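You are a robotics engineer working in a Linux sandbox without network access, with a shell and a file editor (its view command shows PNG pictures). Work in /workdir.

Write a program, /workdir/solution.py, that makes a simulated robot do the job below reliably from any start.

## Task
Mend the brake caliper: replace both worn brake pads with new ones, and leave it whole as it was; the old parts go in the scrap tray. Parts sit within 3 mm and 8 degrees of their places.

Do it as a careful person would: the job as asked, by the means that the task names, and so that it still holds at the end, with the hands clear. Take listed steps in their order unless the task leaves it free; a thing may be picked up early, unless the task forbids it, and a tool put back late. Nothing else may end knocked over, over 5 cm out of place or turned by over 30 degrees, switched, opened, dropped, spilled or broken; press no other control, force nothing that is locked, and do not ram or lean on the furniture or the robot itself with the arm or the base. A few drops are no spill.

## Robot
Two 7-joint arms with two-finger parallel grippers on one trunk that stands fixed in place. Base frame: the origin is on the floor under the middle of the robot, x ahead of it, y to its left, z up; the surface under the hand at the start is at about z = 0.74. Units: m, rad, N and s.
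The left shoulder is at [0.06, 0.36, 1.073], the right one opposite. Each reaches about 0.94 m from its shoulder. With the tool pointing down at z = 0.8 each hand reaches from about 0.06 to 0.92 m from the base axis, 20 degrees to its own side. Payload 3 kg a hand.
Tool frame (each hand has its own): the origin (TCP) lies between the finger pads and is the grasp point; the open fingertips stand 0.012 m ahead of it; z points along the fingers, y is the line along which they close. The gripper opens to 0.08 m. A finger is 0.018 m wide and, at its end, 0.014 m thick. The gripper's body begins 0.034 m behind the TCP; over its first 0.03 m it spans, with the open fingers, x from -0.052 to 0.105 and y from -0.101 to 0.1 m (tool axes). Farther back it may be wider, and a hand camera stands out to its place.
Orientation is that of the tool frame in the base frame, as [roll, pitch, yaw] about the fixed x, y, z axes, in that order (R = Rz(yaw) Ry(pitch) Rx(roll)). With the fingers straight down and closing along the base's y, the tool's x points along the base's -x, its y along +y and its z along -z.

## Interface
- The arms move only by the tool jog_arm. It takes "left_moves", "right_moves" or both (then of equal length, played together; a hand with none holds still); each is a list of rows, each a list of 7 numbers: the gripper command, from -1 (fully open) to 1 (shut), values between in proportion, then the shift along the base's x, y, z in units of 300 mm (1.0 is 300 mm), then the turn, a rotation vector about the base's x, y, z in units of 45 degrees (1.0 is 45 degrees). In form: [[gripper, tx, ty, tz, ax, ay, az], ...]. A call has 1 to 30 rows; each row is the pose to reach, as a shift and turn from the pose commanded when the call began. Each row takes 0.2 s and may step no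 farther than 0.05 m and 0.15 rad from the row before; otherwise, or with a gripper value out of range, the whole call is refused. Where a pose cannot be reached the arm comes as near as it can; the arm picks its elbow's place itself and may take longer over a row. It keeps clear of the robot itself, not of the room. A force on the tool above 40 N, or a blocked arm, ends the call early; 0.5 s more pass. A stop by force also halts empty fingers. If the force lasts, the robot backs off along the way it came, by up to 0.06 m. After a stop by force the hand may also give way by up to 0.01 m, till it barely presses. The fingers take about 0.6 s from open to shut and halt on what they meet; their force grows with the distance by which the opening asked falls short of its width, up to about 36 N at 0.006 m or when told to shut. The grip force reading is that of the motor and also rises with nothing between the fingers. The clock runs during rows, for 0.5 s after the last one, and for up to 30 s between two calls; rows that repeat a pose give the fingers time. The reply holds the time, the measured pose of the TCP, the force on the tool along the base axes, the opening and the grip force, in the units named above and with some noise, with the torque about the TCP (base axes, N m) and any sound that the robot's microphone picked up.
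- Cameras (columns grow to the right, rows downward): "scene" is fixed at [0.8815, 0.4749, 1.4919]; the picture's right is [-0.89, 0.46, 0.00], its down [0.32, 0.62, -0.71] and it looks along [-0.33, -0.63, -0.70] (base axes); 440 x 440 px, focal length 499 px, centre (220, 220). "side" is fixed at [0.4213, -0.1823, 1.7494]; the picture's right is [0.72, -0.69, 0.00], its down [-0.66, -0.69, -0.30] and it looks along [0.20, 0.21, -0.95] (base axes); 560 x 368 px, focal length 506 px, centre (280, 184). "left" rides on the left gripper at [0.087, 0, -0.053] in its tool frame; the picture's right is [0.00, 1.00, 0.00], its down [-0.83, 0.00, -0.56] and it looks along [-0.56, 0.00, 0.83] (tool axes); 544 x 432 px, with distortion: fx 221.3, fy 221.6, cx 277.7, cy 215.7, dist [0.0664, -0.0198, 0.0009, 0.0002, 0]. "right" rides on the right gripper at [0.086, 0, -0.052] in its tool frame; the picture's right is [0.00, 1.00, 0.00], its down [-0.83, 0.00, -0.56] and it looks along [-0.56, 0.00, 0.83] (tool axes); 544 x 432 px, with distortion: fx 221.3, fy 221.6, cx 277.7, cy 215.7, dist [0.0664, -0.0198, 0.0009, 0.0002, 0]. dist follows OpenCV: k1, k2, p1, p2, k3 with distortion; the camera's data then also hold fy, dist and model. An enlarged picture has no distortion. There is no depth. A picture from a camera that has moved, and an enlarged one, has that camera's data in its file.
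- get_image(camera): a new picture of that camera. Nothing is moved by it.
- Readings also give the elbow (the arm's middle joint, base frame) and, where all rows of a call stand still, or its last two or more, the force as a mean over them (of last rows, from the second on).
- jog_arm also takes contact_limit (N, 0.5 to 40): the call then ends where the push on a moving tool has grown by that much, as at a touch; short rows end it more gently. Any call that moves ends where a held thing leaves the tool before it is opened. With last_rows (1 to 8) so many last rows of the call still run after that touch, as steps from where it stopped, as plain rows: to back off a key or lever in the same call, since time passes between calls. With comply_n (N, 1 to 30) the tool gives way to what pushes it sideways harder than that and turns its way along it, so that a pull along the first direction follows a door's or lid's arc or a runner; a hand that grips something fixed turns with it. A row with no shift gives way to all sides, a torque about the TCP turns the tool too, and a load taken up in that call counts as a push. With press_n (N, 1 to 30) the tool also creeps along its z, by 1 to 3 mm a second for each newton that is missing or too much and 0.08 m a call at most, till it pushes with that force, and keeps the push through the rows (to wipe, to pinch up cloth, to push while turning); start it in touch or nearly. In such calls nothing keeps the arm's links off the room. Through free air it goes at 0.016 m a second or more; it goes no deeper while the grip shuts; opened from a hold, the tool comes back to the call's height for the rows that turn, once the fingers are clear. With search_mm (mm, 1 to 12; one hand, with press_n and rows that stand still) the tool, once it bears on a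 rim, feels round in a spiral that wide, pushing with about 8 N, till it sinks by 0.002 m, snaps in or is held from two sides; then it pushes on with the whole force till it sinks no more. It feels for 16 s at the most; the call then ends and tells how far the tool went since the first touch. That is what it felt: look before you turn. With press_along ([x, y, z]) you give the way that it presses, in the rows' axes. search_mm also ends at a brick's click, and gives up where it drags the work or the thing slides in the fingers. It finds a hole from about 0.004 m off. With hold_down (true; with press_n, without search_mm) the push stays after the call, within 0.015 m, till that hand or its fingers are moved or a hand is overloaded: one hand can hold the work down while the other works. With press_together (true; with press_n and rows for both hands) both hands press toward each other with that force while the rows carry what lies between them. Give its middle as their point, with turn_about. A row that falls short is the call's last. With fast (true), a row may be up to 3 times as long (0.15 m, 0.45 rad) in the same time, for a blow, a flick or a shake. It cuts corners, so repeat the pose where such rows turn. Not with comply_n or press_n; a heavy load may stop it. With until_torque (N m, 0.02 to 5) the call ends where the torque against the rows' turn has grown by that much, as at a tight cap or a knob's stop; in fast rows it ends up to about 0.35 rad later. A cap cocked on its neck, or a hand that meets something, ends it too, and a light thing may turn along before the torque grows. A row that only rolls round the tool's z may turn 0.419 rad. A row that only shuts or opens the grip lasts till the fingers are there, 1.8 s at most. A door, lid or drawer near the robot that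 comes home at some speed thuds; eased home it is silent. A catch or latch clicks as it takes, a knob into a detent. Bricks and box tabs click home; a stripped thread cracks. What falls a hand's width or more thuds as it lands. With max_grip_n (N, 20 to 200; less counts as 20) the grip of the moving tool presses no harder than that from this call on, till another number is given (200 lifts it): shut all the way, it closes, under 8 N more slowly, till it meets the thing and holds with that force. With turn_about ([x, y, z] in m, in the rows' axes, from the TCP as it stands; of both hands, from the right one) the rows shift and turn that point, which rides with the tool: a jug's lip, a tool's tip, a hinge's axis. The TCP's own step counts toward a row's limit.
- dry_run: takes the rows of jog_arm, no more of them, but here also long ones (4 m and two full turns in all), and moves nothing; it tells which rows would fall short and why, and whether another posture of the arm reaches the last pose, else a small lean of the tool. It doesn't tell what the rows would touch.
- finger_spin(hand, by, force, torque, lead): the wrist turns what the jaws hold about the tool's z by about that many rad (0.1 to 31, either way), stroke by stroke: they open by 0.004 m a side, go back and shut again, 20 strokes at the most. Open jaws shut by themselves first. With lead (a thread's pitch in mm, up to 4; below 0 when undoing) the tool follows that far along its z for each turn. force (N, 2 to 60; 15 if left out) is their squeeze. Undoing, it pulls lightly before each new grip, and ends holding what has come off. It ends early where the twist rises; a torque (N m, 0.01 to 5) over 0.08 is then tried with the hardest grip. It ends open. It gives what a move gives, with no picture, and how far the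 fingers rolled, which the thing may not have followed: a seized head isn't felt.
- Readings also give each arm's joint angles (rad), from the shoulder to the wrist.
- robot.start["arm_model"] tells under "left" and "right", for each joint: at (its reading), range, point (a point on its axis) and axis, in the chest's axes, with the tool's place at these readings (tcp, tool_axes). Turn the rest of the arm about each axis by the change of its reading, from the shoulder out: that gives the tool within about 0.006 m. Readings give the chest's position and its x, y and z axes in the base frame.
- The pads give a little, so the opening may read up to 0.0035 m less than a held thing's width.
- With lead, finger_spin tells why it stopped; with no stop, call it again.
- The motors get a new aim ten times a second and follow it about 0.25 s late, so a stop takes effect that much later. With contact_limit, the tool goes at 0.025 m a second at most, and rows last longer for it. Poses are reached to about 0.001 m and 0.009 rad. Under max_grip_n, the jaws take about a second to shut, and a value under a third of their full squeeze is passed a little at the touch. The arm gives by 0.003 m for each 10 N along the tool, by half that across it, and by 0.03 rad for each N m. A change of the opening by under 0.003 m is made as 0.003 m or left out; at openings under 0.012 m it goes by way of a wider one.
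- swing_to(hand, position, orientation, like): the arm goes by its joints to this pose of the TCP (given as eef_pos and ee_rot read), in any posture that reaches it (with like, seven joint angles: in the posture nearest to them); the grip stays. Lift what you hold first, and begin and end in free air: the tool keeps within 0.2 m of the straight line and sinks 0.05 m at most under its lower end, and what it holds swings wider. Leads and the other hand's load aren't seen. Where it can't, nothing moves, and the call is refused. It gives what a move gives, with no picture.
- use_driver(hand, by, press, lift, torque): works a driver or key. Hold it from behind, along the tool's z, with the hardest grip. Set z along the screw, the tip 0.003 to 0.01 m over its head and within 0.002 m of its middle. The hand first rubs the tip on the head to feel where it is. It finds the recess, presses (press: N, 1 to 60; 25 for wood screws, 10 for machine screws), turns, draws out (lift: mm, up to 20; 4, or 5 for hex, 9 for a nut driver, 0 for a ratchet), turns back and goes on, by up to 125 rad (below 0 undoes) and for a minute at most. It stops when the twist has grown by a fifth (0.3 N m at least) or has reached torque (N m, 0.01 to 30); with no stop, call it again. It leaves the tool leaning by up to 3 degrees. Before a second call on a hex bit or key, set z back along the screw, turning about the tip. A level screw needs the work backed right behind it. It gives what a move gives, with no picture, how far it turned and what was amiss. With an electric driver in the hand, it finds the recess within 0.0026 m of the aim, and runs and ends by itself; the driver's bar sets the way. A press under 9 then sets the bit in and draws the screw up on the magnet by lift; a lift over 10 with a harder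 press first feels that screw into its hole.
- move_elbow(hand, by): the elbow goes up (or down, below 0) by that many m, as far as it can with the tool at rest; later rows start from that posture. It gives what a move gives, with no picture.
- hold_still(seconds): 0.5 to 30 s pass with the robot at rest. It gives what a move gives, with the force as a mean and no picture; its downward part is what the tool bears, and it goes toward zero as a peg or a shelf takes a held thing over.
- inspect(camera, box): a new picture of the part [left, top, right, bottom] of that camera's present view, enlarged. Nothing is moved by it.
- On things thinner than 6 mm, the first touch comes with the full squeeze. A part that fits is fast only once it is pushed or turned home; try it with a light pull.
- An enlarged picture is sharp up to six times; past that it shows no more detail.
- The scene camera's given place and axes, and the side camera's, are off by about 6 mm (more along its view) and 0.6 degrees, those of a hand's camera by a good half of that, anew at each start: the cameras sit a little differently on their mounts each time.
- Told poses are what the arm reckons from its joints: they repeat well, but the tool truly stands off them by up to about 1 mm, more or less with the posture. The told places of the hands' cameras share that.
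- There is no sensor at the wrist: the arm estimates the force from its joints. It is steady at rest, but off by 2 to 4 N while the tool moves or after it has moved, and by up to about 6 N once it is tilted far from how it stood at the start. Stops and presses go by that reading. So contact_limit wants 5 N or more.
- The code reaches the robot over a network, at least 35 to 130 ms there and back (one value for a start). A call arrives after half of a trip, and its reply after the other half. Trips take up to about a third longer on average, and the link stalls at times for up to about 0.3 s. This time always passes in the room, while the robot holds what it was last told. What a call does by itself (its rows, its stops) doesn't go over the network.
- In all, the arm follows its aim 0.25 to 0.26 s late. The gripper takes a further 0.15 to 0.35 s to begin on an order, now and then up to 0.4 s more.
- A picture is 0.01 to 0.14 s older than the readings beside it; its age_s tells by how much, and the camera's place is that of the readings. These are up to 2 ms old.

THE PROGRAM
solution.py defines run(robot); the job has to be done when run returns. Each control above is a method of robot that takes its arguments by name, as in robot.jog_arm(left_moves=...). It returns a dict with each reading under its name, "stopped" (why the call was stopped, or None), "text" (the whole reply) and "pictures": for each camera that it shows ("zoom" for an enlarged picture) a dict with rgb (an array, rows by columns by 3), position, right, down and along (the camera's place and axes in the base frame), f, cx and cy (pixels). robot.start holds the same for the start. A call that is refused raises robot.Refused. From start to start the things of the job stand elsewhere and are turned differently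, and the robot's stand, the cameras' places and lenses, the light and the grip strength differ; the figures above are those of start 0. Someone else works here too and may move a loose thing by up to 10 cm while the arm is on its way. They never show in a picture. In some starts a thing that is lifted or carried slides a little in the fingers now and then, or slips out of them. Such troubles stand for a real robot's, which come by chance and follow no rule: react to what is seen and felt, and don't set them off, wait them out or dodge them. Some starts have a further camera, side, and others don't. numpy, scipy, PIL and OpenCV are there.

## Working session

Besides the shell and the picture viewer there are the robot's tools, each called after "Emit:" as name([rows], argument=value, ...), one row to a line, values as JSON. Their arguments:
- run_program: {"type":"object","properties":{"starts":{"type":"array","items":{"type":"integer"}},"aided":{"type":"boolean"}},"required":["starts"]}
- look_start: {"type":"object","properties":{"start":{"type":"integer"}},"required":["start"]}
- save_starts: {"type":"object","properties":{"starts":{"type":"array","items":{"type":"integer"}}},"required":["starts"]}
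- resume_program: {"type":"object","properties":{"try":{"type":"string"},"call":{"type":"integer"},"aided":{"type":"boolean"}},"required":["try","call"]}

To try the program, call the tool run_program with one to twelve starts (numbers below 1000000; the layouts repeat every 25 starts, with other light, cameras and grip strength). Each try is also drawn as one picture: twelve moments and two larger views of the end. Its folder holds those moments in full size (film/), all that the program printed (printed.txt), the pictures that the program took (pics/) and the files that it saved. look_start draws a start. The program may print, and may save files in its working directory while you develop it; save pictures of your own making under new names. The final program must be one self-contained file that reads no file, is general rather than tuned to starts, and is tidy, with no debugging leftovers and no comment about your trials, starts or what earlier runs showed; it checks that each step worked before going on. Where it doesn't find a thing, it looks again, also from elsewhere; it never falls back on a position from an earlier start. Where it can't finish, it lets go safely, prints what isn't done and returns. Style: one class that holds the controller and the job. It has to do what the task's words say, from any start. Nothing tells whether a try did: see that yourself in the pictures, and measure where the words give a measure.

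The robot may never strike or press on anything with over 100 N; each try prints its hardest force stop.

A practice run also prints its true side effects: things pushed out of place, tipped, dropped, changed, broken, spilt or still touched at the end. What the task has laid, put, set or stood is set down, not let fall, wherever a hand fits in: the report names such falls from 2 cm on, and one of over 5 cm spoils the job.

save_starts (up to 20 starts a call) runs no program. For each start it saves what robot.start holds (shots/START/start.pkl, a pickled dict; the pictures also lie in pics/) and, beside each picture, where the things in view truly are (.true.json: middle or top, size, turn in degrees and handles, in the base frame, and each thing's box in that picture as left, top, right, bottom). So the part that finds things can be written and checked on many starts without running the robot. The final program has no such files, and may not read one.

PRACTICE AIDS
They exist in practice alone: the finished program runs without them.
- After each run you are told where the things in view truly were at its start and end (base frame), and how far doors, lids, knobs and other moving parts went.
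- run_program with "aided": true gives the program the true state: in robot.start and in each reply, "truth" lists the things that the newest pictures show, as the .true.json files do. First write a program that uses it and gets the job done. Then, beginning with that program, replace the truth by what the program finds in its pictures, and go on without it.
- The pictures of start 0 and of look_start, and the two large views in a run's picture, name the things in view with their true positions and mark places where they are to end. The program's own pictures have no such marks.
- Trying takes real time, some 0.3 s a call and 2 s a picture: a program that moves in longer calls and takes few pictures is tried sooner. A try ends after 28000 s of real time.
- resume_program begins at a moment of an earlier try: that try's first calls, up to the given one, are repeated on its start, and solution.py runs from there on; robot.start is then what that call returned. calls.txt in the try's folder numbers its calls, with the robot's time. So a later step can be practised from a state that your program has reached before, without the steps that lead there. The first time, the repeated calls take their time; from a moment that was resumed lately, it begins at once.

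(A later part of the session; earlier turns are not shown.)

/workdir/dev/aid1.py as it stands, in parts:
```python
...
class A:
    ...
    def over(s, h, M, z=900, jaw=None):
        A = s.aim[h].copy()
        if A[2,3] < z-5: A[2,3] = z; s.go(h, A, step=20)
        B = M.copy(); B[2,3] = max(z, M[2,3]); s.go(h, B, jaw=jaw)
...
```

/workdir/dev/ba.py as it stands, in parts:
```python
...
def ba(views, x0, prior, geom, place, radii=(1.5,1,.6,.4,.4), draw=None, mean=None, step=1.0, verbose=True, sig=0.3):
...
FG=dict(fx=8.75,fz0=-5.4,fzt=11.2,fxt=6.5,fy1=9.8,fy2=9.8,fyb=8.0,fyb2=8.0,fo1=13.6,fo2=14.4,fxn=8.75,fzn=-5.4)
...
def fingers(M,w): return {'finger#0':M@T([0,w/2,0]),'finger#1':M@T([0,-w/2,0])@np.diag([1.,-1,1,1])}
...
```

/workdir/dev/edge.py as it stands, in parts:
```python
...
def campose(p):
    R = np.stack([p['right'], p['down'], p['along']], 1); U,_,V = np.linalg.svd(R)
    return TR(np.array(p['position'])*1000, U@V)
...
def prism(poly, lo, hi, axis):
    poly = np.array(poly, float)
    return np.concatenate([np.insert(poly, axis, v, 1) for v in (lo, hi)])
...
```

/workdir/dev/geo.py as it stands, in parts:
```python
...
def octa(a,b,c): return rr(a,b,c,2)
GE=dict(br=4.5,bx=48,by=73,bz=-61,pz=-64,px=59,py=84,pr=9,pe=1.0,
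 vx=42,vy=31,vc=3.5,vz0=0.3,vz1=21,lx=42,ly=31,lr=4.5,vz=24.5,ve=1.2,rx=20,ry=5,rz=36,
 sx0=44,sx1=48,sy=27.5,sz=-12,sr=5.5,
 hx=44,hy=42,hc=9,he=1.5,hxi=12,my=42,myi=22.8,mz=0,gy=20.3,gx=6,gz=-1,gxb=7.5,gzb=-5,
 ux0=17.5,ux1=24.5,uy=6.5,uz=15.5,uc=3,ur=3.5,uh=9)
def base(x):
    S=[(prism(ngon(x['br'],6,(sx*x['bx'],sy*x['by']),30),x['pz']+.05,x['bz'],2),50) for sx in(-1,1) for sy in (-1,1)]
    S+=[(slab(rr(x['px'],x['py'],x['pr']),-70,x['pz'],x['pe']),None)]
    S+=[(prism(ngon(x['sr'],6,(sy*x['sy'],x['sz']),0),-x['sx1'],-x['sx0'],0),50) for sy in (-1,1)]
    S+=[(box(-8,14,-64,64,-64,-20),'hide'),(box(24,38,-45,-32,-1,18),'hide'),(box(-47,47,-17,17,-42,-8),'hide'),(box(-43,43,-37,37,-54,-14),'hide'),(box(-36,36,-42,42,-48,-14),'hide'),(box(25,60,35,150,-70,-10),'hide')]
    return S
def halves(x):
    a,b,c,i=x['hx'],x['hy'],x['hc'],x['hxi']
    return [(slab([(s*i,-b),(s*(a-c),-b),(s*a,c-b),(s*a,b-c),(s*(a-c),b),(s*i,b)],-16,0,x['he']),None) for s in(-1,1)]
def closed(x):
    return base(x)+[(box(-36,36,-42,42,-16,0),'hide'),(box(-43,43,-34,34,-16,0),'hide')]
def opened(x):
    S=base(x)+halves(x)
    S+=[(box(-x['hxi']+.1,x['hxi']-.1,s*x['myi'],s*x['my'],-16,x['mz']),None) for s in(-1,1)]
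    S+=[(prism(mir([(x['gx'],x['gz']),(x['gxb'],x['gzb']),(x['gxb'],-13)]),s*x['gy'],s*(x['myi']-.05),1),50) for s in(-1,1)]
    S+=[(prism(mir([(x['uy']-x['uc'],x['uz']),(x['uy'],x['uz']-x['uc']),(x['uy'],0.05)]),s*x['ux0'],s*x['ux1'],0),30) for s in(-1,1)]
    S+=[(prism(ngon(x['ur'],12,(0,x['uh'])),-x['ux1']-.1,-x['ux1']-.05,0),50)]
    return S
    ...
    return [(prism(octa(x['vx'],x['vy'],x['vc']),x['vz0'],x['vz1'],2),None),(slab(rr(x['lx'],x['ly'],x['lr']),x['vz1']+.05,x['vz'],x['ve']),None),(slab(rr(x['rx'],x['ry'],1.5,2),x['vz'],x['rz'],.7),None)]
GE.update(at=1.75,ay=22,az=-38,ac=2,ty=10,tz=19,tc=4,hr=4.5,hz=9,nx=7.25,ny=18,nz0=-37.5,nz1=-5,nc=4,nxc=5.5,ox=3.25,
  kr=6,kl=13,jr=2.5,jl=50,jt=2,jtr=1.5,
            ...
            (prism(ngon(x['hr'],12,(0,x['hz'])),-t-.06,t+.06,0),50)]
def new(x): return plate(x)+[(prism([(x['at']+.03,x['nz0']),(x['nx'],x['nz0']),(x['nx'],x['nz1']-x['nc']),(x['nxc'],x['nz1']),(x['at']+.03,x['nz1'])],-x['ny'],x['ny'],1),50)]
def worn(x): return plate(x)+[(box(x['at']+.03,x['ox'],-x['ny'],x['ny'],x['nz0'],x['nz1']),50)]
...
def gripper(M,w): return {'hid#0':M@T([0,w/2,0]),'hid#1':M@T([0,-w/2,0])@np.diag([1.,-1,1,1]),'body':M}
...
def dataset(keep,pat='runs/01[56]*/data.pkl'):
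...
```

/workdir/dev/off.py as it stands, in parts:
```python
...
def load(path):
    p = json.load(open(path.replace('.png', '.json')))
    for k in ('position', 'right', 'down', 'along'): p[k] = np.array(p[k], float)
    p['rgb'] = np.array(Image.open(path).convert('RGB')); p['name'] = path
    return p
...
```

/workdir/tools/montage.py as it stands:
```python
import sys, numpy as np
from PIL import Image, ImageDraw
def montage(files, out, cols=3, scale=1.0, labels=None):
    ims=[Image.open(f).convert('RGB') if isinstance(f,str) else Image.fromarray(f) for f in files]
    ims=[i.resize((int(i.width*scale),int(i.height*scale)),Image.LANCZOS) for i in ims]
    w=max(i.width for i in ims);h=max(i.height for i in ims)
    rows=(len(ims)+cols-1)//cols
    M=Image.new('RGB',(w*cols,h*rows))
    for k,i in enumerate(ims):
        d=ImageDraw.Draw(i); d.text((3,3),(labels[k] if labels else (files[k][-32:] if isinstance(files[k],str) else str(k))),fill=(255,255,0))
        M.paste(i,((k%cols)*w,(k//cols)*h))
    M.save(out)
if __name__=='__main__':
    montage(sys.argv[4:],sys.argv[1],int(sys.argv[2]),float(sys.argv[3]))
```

View /workdir/pics/m.png

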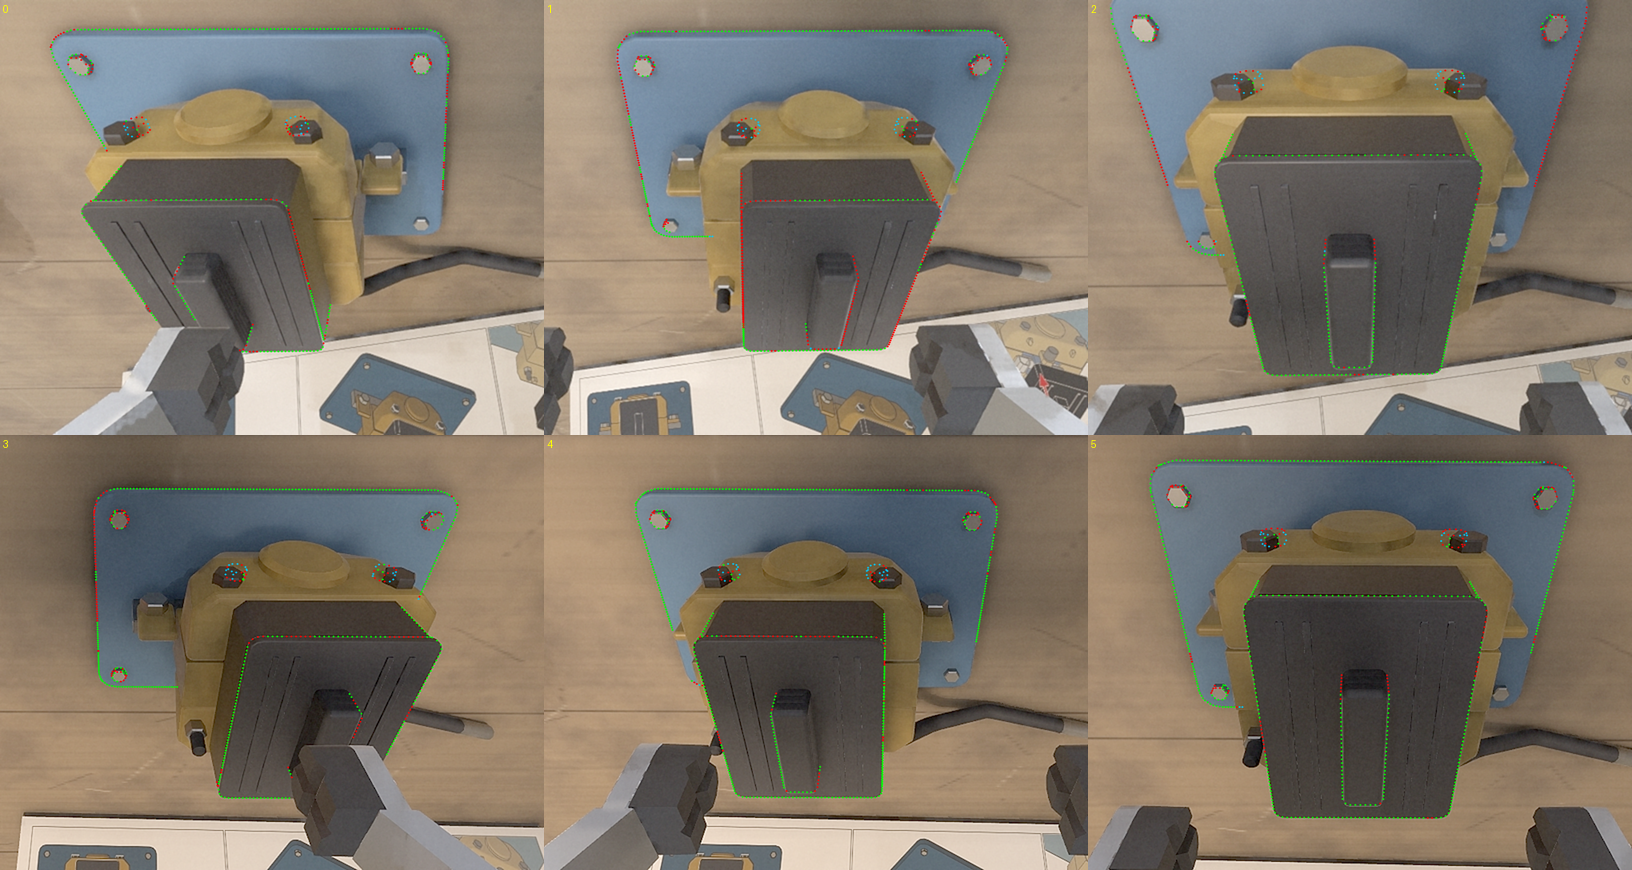

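```bash
cd /workdir; cat >> dev/geo.py <<'E'
MID={'cover':(0,0,18),'pin':(18.5,0,0),'spring':(0,0,6.5),'new':(2.75,0,-9.5),'worn':(.75,0,-9.5)}
NAME={'dust cover':'cover','pad pin':'pin','pad spring':'spring','new brake pad':'new','worn brake pad':'worn'}
def truth_pose(t):
    n=NAME[t['name']]; ry_=90-t['tilt'] if n=='pin' else t['tilt'] if t['tilt']==3 and n=='new' else 0
    return n,T(np.array(t['centre'])*1000,[0,0,t['yaw']+90])@T(r=[0,ry_,0])@T(-np.array(MID[n]))
E
sed -i "s/(box(25,60,35,150,-70,-10),'hide')\]/]/; s/(box(-36,36,-42,42,-16,0),'hide'),(box(-43,43,-34,34,-16,0),'hide')/(box(-36,36,-42,42,-16,-.5),'hide'),(box(-43,43,-34,34,-16,-.5),'hide')/; s/-70,x\['pz'\]/x['pb'],x['pz']/; s/^GE=dict(/GE=dict(pb=-70,/" dev/geo.py
cat > /tmp/b.py <<'E'
import sys; sys.path[:0]=['/workdir/dev']
from geo import *
old=pickle.load(open('/tmp/x1.pkl','rb'))
STS=('1','3','5','7','9')
V=dataset(lambda st,i,d:st in STS and d['tag'] in('fingers','caliper','pin seated','spring seated','old seated','new above','spring before','pin before','pin out','pin lifted','pin parked','spring parked','cover parked','cover before','rack','rack side','new lifted','spring picked','pin picked','old lifted'))
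x=dict(GE,**old)
for k in ('pb','pz','bz','vz1','vz','rz'): x[k]+=1.8
x['fdz']-=1.8
x.update(sy=32.5,sz=-11,sr=4.5,vz0=0)
x.update(eval(open('/tmp/over.txt').read()))
pr={k:1 for k in list(FG)+list(GE)+['fdx','fdz']}; pr.update(fx=0,fxt=0,fz0=0,fxn=0,fzn=0,pe=.3,ve=.3,vz0=0,tz=0,jl=.1,kl=.1,wz=.1); mean={}
for c in {v['c'] for v in V}:
    E=inv(NOM)@T([0,0,-1.8])@NOM@six(x,c)
    for k,val in zip('xyz',E[:3,3]): x[c+k]=val
    for k in 'xyzabc': pr[c+k]=4 if k in'xyz' else .25; mean[c+k]=0
    for k in 'xyzc': pr['K'+c+k]=.35 if k in'xyz' else .1; mean['K'+c+k]=0
for n,v in enumerate(V):
    v['things']={}
    if v['tag']=='fingers': continue
    for j,t in enumerate(v['truth']):
        if t['name'] in NAME and t['tilt']<(100 if 'pin' in t['name'] else 5):
            nm,P=truth_pose(t); uv=pix(v['pic'],ap(inv(campose(v['pic']))@P,np.array(MID[nm],float)))
            if not(0<uv[0]<544 and 0<uv[1]<435): continue
            key=f'P{n}_{j}'; v['things'][f'{nm}#{j}']=(key,P)
            for k in 'xyzabc': x[key+k]=0; pr[key+k]=.5 if k in'xyz' else .5
    v['open']=v['tag']!='caliper'
    v['skip']=() if v['tag'] in('caliper','pin seated','spring seated','old seated','new above','spring before','pin before','cover before') else ('opened',)
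    v['draw']=v['st']=='5'
def place(v,x):
    tool=inv(v['Mt']@six(x,v['c']))
    if v['tag']=='fingers': return fingers(tool@T([x['fdx'],0,x['fdz']]),v['w'])
    k='K'+v['c']; W=inv(campose(v['pic'])@six(x,v['c']))@T([x[k+'x'],x[k+'y'],x[k+'z']])
    o=gripper(tool,v['w']); o['opened' if v['open'] else 'closed']=W@T(v['C'],[0,0,x[k+'c']])
    for n,(key,P) in v['things'].items(): o[n]=W@P@six(x,key)
    return o
dr={}
x1,sd=ba(V,x,pr,geom,place,draw=dr,mean=mean,step=1.2,radii=eval(sys.argv[1]))
print(fmt(x1,tuple(FG)+tuple(GE)+('fd',)))
pickle.dump(x1,open('/tmp/x2.pkl','wb')); pickle.dump({(v['i'],v['tag']):dr[id(v)] for v in V if id(v) in dr},open('/tmp/dr.pkl','wb'))
print([(v['i'],v['tag']) for v in V if id(v) in dr])
E
cat > /tmp/s.py <<'E'
import sys,pickle; sys.path[:0]=['/workdir/tools']
from montage import montage
d=pickle.load(open('/tmp/dr.pkl','rb')); ids=[int(a) for a in sys.argv[3:]]
montage([v for i in ids for k,v in d.items() if k[0]==i],'/workdir/pics/m.png',int(sys.argv[1]),float(sys.argv[2]))
E
echo "{}" > /tmp/over.txt; time python3 /tmp/b.py "(2,1.5,1,1,.7,.5)"; python3 /tmp/s.py 2 .75 19 25 45 51
```

```text
n 77752 med 0.055 in.15 0.75
pb=-68.10 br=4.22 bx=48.04 by=72.87 bz=-58.58 pz=-62.52 px=59.97 py=84.76 pr=10.18 pe=0.44 vx=41.87 vy=30.94 vc=3.98 vz0=0.00 vz1=21.04 lx=41.63 ly=30.80 lr=3.71 vz=24.17 ve=0.68 rx=21.21 ry=6.17 rz=35.34 sx0=44.01 sx1=47.44 sy=32.00 sz=-9.99 sr=5.81 hx=43.83 hy=42.96 hc=7.43 he=3.07 hxi=11.97 my=42.08 myi=22.70 mz=0.12 gy=20.40 gx=5.05 gz=-0.07 gxb=6.43 gzb=-5.35 ux0=16.97 ux1=23.97 uy=6.51 uz=16.18 uc=3.03 ur=4.28 uh=9.04 at=1.78 ay=21.90 az=-37.26 ac=2.31 ty=9.94 tz=19.00 tc=3.92 hr=4.36 hz=9.20 nx=7.21 ny=17.61 nz0=-34.29 nz1=-6.63 nc=1.08 nxc=5.65 ox=3.95 kr=5.92 kl=12.57 jr=2.50 jl=49.99 jt=3.14 jtr=1.14 wx=6.55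 wy=26.01 wt=1.97 wi=12.12 wz=12.94 wz2=9.88 wo=26.06 wt0=16.97 wt1=23.05 wi2=13.97 fx=8.75 fz0=-5.40 fzt=11.53 fxt=6.50 fy1=9.31 fy2=9.32 fyb=8.17 fyb2=8.16 fo1=14.17 fo2=14.25 fxn=8.75 fzn=-5.40 fdx=0.00 fdz=-0.00
[(4, 'caliper'), (5, 'caliper'), (6, 'caliper'), (40, 'rack'), (41, 'rack side'), (44, 'new lifted'), (45, 'new above'), (47, 'rack'), (50, 'new lifted'), (51, 'new above'), (11, 'caliper'), (12, 'caliper'), (13, 'caliper'), (18, 'cover parked'), (19, 'pin seated'), (21, 'pin out'), (22, 'pin lifted'), (24, 'pin parked'), (25, 'spring seated'), (29, 'spring parked'), (30, 'old seated'), (31, 'old lifted'), (35, 'old seated'), (36, 'old lifted'), (54, 'spring picked'), (55, 'spring before'), (58, 'pin picked'), (59, 'pin before'), (63, 'cover before')]
real	0m17.936s
user	0m21.766s
sys	0m0.700s
```

View /workdir/pics/m.png

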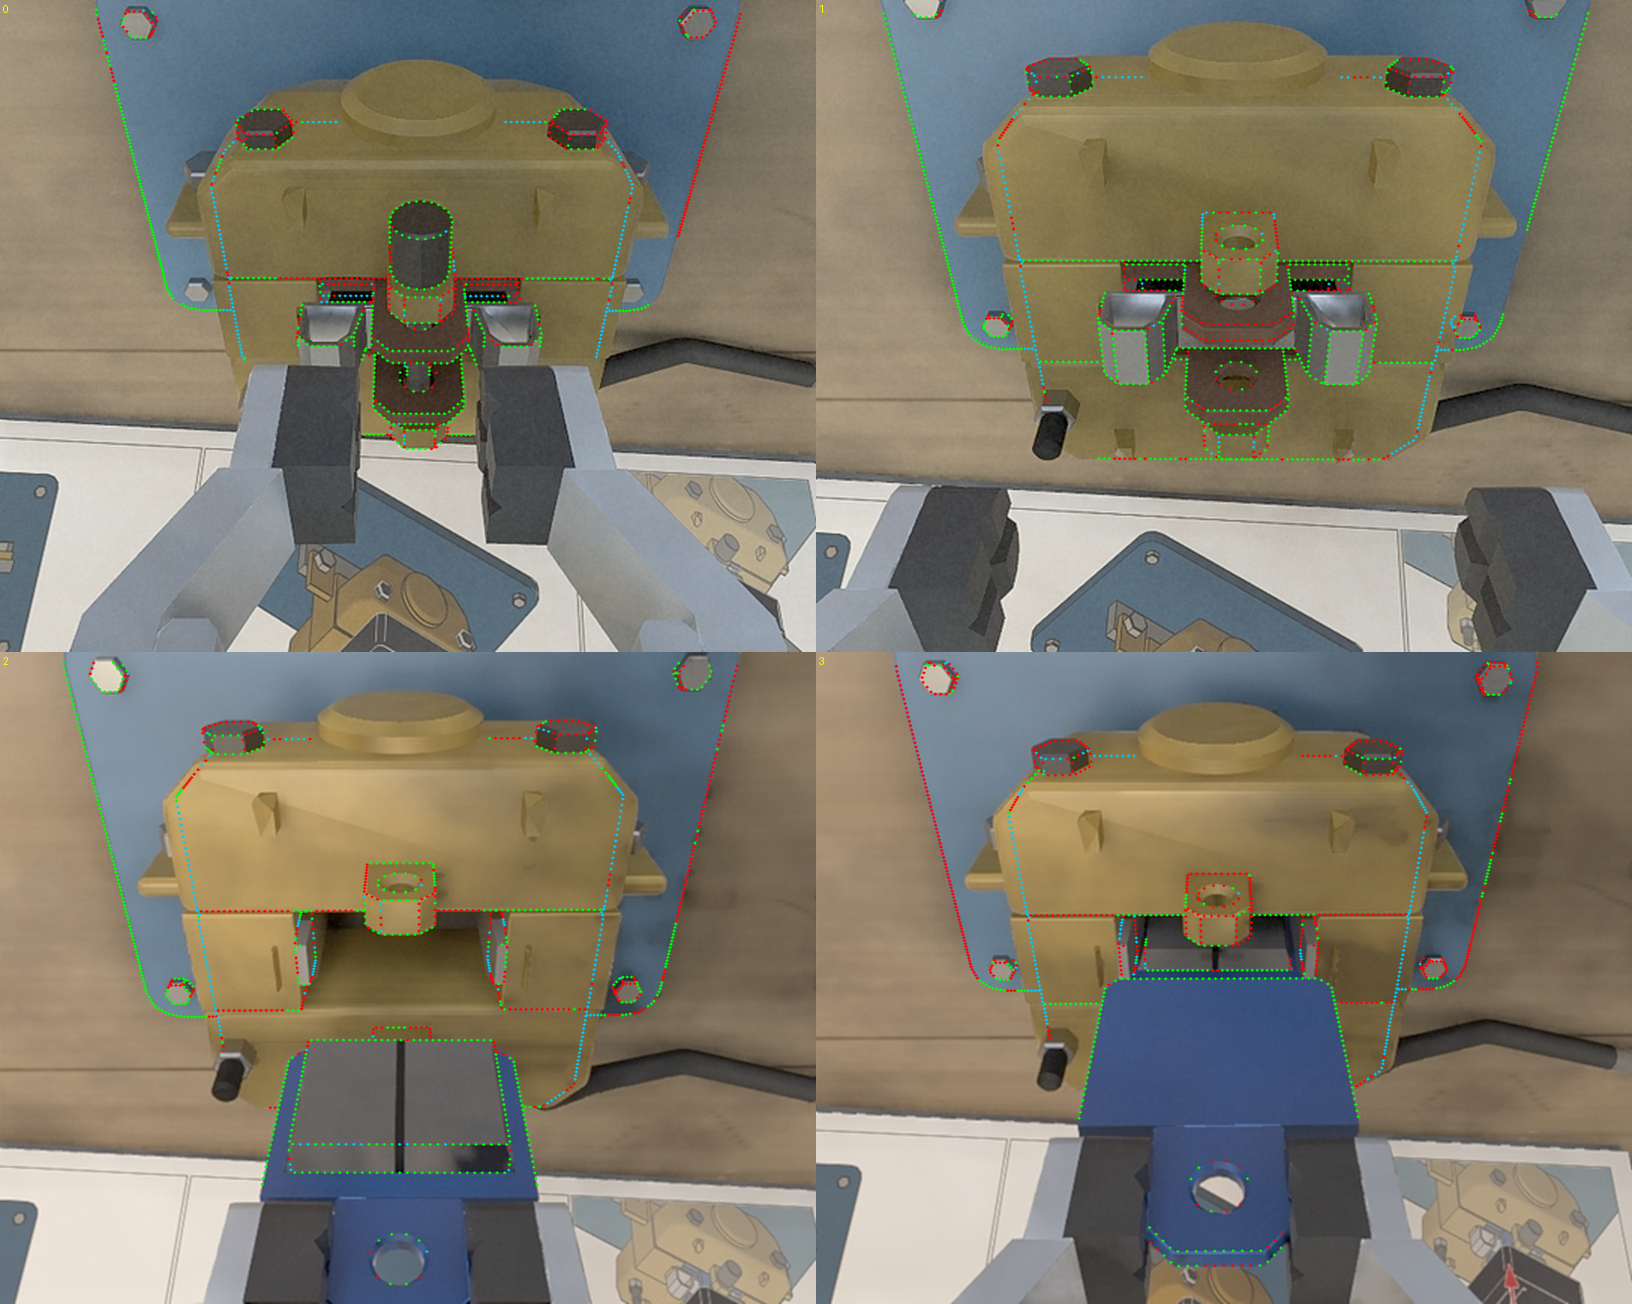

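```bash
cd /workdir; python3 - <<'E'
s=open('dev/geo.py').read()
s=s.replace("(s*i,b)],-16,0,x['he']),None) for s in(-1,1)]","(s*i,b)],-30,0,x['he']),None) for s in(-1,1)]+[(prism(octa(a+.1,b+.1,c),-50,-22,2),'hide')]")
s=s.replace("s*x['my'],-16,x['mz'])","s*x['my'],-30,x['mz'])")
s=s.replace("(box(-43,43,-37,37,-54,-14),'hide'),(box(-36,36,-42,42,-48,-14),'hide')","(box(-43,43,-37,37,-54,-22),'hide')")
s=s.replace("(box(-36,36,-42,42,-16,-.5),'hide'),(box(-43,43,-34,34,-16,-.5),'hide')","(prism(octa(43.5,46,9),-50,-.5,2),'hide')")
s=s.replace("(prism([(x['at']+.03,x['nz0']),(x['nx'],x['nz0']),(x['nx'],x['nz1']-x['nc']),(x['nxc'],x['nz1']),(x['at']+.03,x['nz1'])],-x['ny'],x['ny'],1),50)","(box(x['at']+.03,x['nx'],-x['ny'],x['ny'],x['nz0'],x['nz1']),50)")
s=s.replace("(box(-8,14,-64,64,-64,-20),'hide')","(box(-8,14,-64,64,-64,-24),'hide')")
open('dev/geo.py','w').write(s)
E
python3 - <<'E'
import pickle,sys; sys.path[:0]=['/workdir/dev']
from geo import *
x=pickle.load(open('/tmp/x2.pkl','rb')); o={k:round(float(x[k]),2) for k in GE}
o.update(hy=46,my=46,hc=9,he=1.5,nz1=-5,nz0=-34.5,az=-38,gx=5.5,gxb=7.5,gzb=-4,gz=-.3)
open('/tmp/over.txt','w').write(repr(o))
E
time python3 /tmp/b.py "(1.5,1,1,.7,.5,.5)" | head -2; python3 /tmp/s.py 2 .75 12 25 45 51
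```

```text
n 82347 med 0.057 in.15 0.75
pb=-68.12 br=4.22 bx=48.04 by=72.86 bz=-58.63 pz=-62.58 px=59.98 py=84.75 pr=10.18 pe=0.39 vx=41.88 vy=30.94 vc=4.00 vz0=0.00 vz1=21.06 lx=41.67 ly=30.81 lr=3.76 vz=24.19 ve=0.76 rx=21.21 ry=6.17 rz=35.32 sx0=44.03 sx1=47.44 sy=32.00 sz=-10.04 sr=5.81 hx=42.57 hy=45.36 hc=6.66 he=1.10 hxi=12.09 my=45.56 myi=22.70 mz=-0.07 gy=20.41 gx=5.06 gz=-0.12 gxb=6.47 gzb=-4.53 ux0=16.97 ux1=24.00 uy=6.51 uz=16.14 uc=3.04 ur=4.28 uh=9.02 at=1.79 ay=21.92 az=-37.55 ac=2.47 ty=9.94 tz=19.00 tc=3.96 hr=4.37 hz=9.22 nx=7.25 ny=17.59 nz0=-34.09 nz1=-6.70 nc=1.08 nxc=5.65 ox=3.88 kr=5.94 kl=12.45 jr=2.50 jl=49.99 jt=3.27 jtr=0.96 wx=6.56 wy=26.01 wt=1.96 wi=12.12 wz=12.94 wz2=9.88 wo=26.06 wt0=16.97 wt1=23.06 wi2=13.97 fx=8.75 fz0=-5.40 fzt=11.53 fxt=6.50 fy1=9.31 fy2=9.32 fyb=8.17 fyb2=8.16 fo1=14.17 fo2=14.25 fxn=8.75 fzn=-5.40 fdx=0.04 fdz=0.02
real	0m18.462s
user	0m22.539s
sys	0m0.353s
```

View /workdir/pics/m.png

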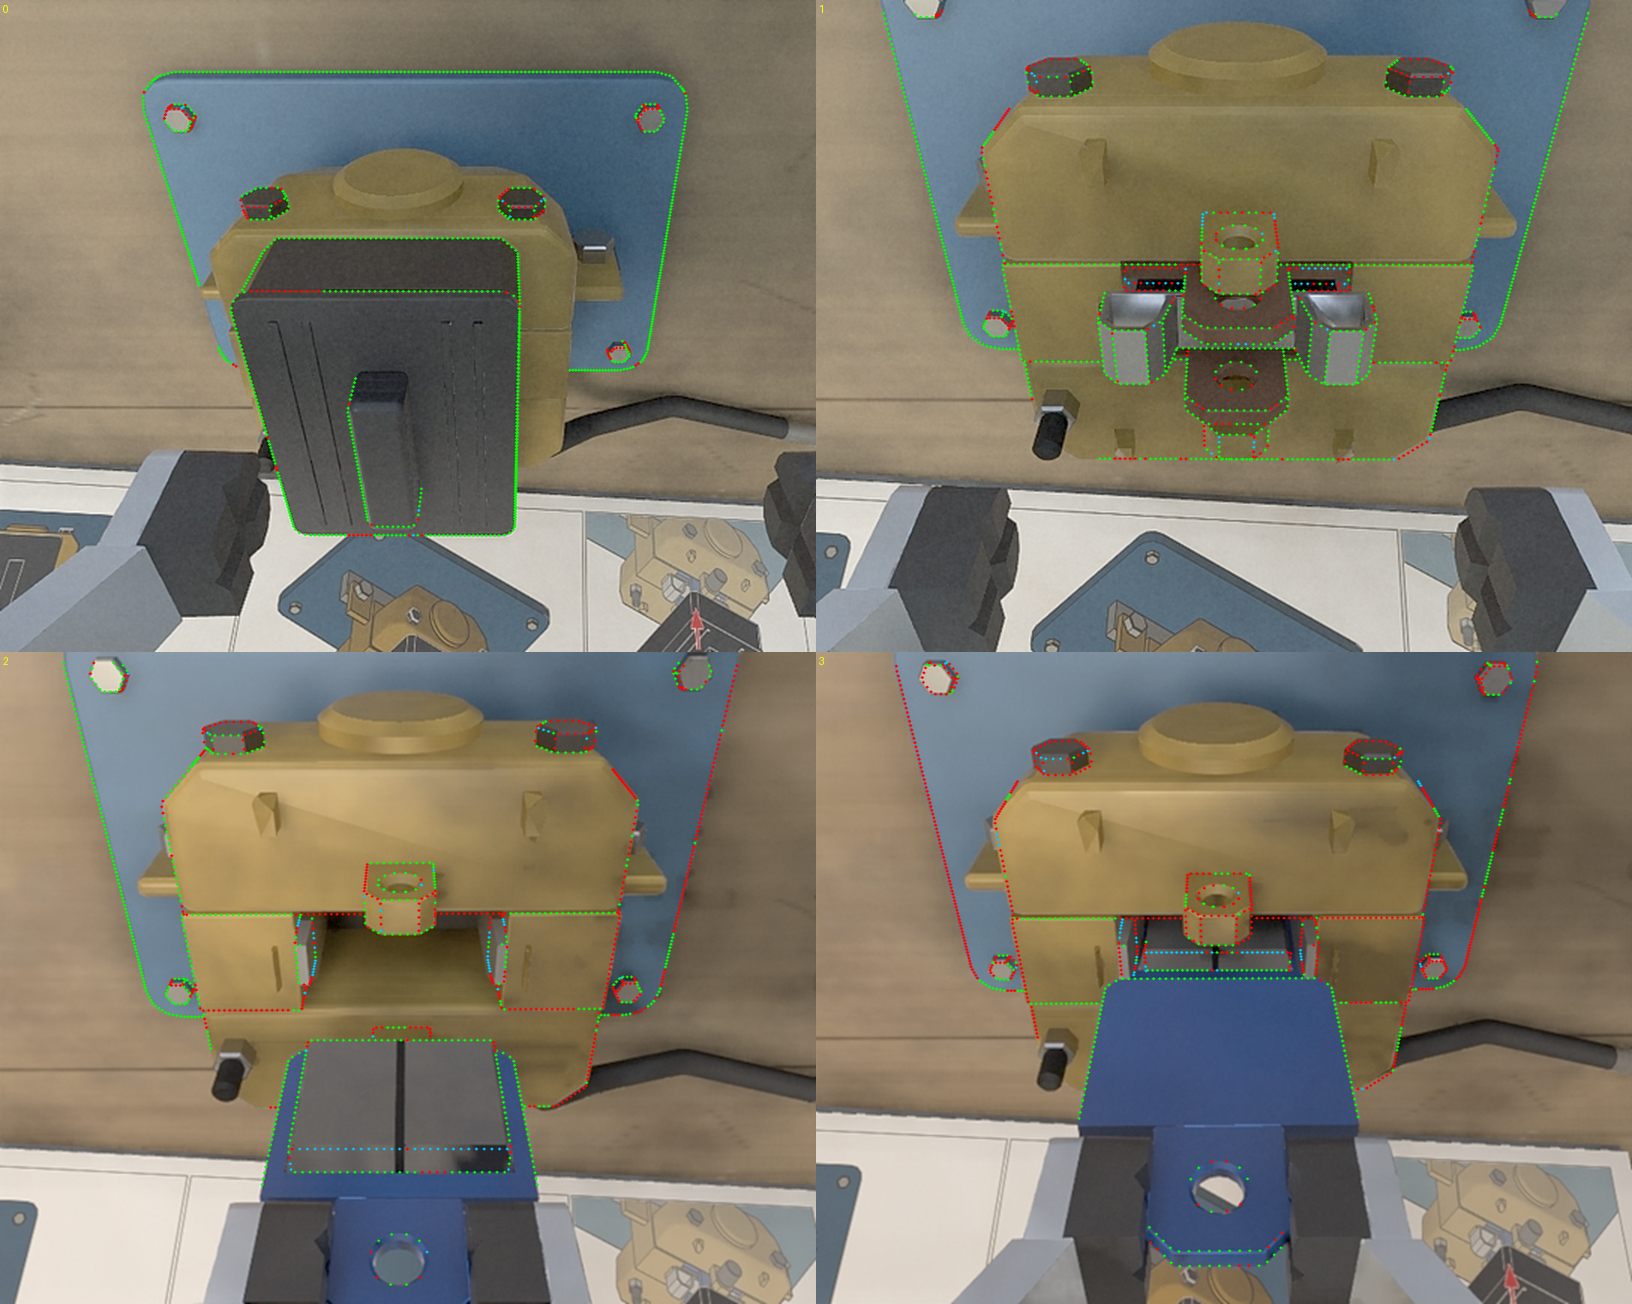

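```bash
cd /workdir; python3 - <<'E'
s=open('dev/geo.py').read()
s=s.replace("(box(x['at']+.03,x['nx'],-x['ny'],x['ny'],x['nz0'],x['nz1']),50)","(prism([(x['at']+.03,x['nz0']),(x['nx'],x['nz0']+x['nb']),(x['nx'],x['nz1']-x['nc']),(x['at']+.03,x['nz1'])],-x['ny'],x['ny'],1),50)").replace("GE.update(at=","GE.update(nb=0,at=")
open('dev/geo.py','w').write(s)
s=open('/tmp/b.py').read()
s=s.replace("    v['open']=","    v['J']=f'J{n}'\n    for k in 'xyz': x[v['J']+k]=0; pr[v['J']+k]=.25\n    v['open']=")
s=s.replace("T([x[k+'x'],x[k+'y'],x[k+'z']])","T([x[k+a]+x[v['J']+a] for a in 'xyz'])")
s=s.replace("STS=('1','3','5','7','9')","STS=('1','3','5','7','9','2','4')")
s+='''
import collections
J=collections.defaultdict(list); O=collections.defaultdict(list)
for v in V:
    if 'J' in v:
        if not v['skip']: J[v['tag']].append([x1[v['J']+a] for a in 'xyz'])
        for n,(key,P) in v['things'].items():
            if v['tag'].startswith((n[:3],'rack','old')): O[v['tag'],n.split('#')[0]].append([x1[key+a] for a in 'xyzabc'])
for k,a in J.items(): print('J',k,np.mean(a,0).round(2),np.std(a,0).round(2))
for k,a in O.items(): print('O',k,np.mean(a,0).round(2),np.std(a,0).round(2))
'''
open('/tmp/b.py','w').write(s)
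import pickle,sys; sys.path[:0]=['/workdir/dev']
from geo import *
x=pickle.load(open('/tmp/x2.pkl','rb')); o={k:round(float(x.get(k,GE[k])),2) for k in GE}
o.update(hx=43,hy=46,my=46,hc=8,he=2,nc=1.5)
open('/tmp/over.txt','w').write(repr(o))
E
time python3 /tmp/b.py "(1.2,1,.7,.7,.5,.5,.4)" | grep -v "^\[("; python3 /tmp/s.py 3 .5 21 59 58 54 55 63 18 24 29 40 41 44
```

```text
n 115746 med 0.04 in.15 0.81
pb=-68.42 br=4.17 bx=48.03 by=72.90 bz=-58.53 pz=-62.59 px=59.88 py=84.74 pr=10.05 pe=0.25 vx=41.89 vy=30.96 vc=4.01 vz0=0.00 vz1=21.02 lx=41.65 ly=30.83 lr=3.75 vz=24.22 ve=0.85 rx=21.29 ry=6.18 rz=35.26 sx0=44.03 sx1=47.36 sy=32.00 sz=-9.95 sr=5.78 hx=43.54 hy=46.02 hc=8.41 he=2.61 hxi=12.23 my=45.64 myi=22.71 mz=-0.18 gy=20.38 gx=5.07 gz=-0.07 gxb=6.62 gzb=-4.67 ux0=16.99 ux1=23.98 uy=6.53 uz=16.21 uc=3.03 ur=4.30 uh=9.01 nb=-1.10 at=1.77 ay=21.95 az=-37.70 ac=2.48 ty=9.95 tz=19.00 tc=3.96 hr=4.37 hz=9.18 nx=7.34 ny=17.58 nz0=-32.96 nz1=-6.73 nc=0.95 nxc=5.65 ox=3.92 kr=5.95 kl=12.40 jr=2.52 jl=49.99 jt=3.38 jtr=0.96 wx=6.55 wy=26.03 wt=1.99 wi=12.13 wz=12.96 wz2=9.91 wo=26.08 wt0=16.98 wt1=23.07 wi2=13.98 fx=8.75 fz0=-5.40 fzt=11.52 fxt=6.50 fy1=9.31 fy2=9.31 fyb=8.17 fyb2=8.16 fo1=14.16 fo2=14.25 fxn=8.75 fzn=-5.40 fdx=0.21 fdz=-0.03
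J caliper [-0.03  0.02  0.01] [0.11 0.11 0.15]
J new above [ 0.02  0.03 -0.01] [0.12 0.14 0.07]
J pin seated [-0.03 -0.   -0.1 ] [0.06 0.17 0.11]
J spring seated [ 0.01  0.09 -0.03] [0.07 0.1  0.07]
J old seated [ 0.01  0.02 -0.02] [0.11 0.11 0.09]
J spring before [ 0.04  0.05 -0.03] [0.05 0.11 0.08]
J pin before [ 0.01  0.06 -0.01] [0.06 0.12 0.1 ]
J cover before [ 0.    0.06 -0.05] [0.16 0.12 0.07]
O ('rack', 'new') [ 0.1   0.    0.11  0.04 -0.12  0.01] [0.13 0.13 0.15 0.14 0.41 0.06]
O ('rack side', 'new') [ 0.36  0.06  0.03  0.01  0.28 -0.11] [0.35 0.08 0.08 0.06 0.07 0.07]
O ('rack side', 'spring') [-0.06 -0.09  0.28  0.05 -0.03 -0.02] [0.23 0.18 0.28 0.12 0.04 0.06]
O ('new lifted', 'new') [-0.01 -0.37 -0.15  0.02  0.15 -0.01] [0.26 0.41 0.2  0.17 0.1  0.06]
O ('new above', 'new') [-0.03 -0.05 -0.05 -0.    0.02  0.01] [0.33 0.22 0.28 0.15 0.25 0.14]
O ('cover parked', 'cover') [-0.05  0.01  0.08  0.03  0.2  -0.04] [0.15 0.36 0.15 0.06 0.03 0.04]
O ('pin seated', 'pin') [-0.05 -0.01 -0.07 -0.    0.08 -0.  ] [0.04 0.04 0.04 0.01 0.01 0.04]
O ('pin out', 'pin') [ 0.03 -0.02 -0.01 -0.    0.07 -0.11] [0.1  0.21 0.17 0.   0.22 0.23]
O ('pin lifted', 'pin') [ 0.02 -0.01  0.13 -0.    0.09 -0.02] [0.15 0.26 0.16 0.01 0.18 0.23]
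O ('pin parked', 'pin') [ 0.   -0.19 -0.04 -0.    0.05  0.19] [0.17 0.41 0.09 0.   0.13 0.17]
O ('spring seated', 'spring') [ 0.23 -0.09  0.26 -0.01  0.06 -0.02] [0.05 0.17 0.03 0.02 0.09 0.03]
O ('spring parked', 'spring') [ 0.23  0.05  0.18  0.03  0.13 -0.04] [0.13 0.14 0.17 0.04 0.09 0.06]
O ('old seated', 'worn') [-0.27  0.01 -0.03  0.    0.05 -0.03] [0.22 0.04 0.22 0.07 0.08 0.07]
O ('old lifted', 'worn') [ 0.1  -0.07 -0.07 -0.02  0.01 -0.04] [0.2  0.29 0.16 0.11 0.11 0.05]
O ('spring picked', 'spring') [-0.06 -0.11 -0.14  0.01 -0.12 -0.05] [0.11 0.27 0.28 0.07 0.04 0.03]
O ('spring before', 'spring') [ 0.02 -0.11 -0.16  0.02 -0.15 -0.04] [0.24 0.2  0.28 0.06 0.12 0.04]
O ('pin picked', 'pin') [-0.03 -0.04 -0.08 -0.01  0.06  0.14] [0.09 0.13 0.13 0.01 0.12 0.34]
O ('pin before', 'pin') [ 0.02 -0.26  0.08 -0.   -0.11  0.1 ] [0.1  0.23 0.22 0.01 0.22 0.43]
O ('cover before', 'cover') [-0.13 -0.3  -0.19 -0.01  0.07 -0.1 ] [0.28 0.23 0.25 0.15 0.11 0.22]
real	0m40.915s
user	0m46.397s
sys	0m1.921s
```

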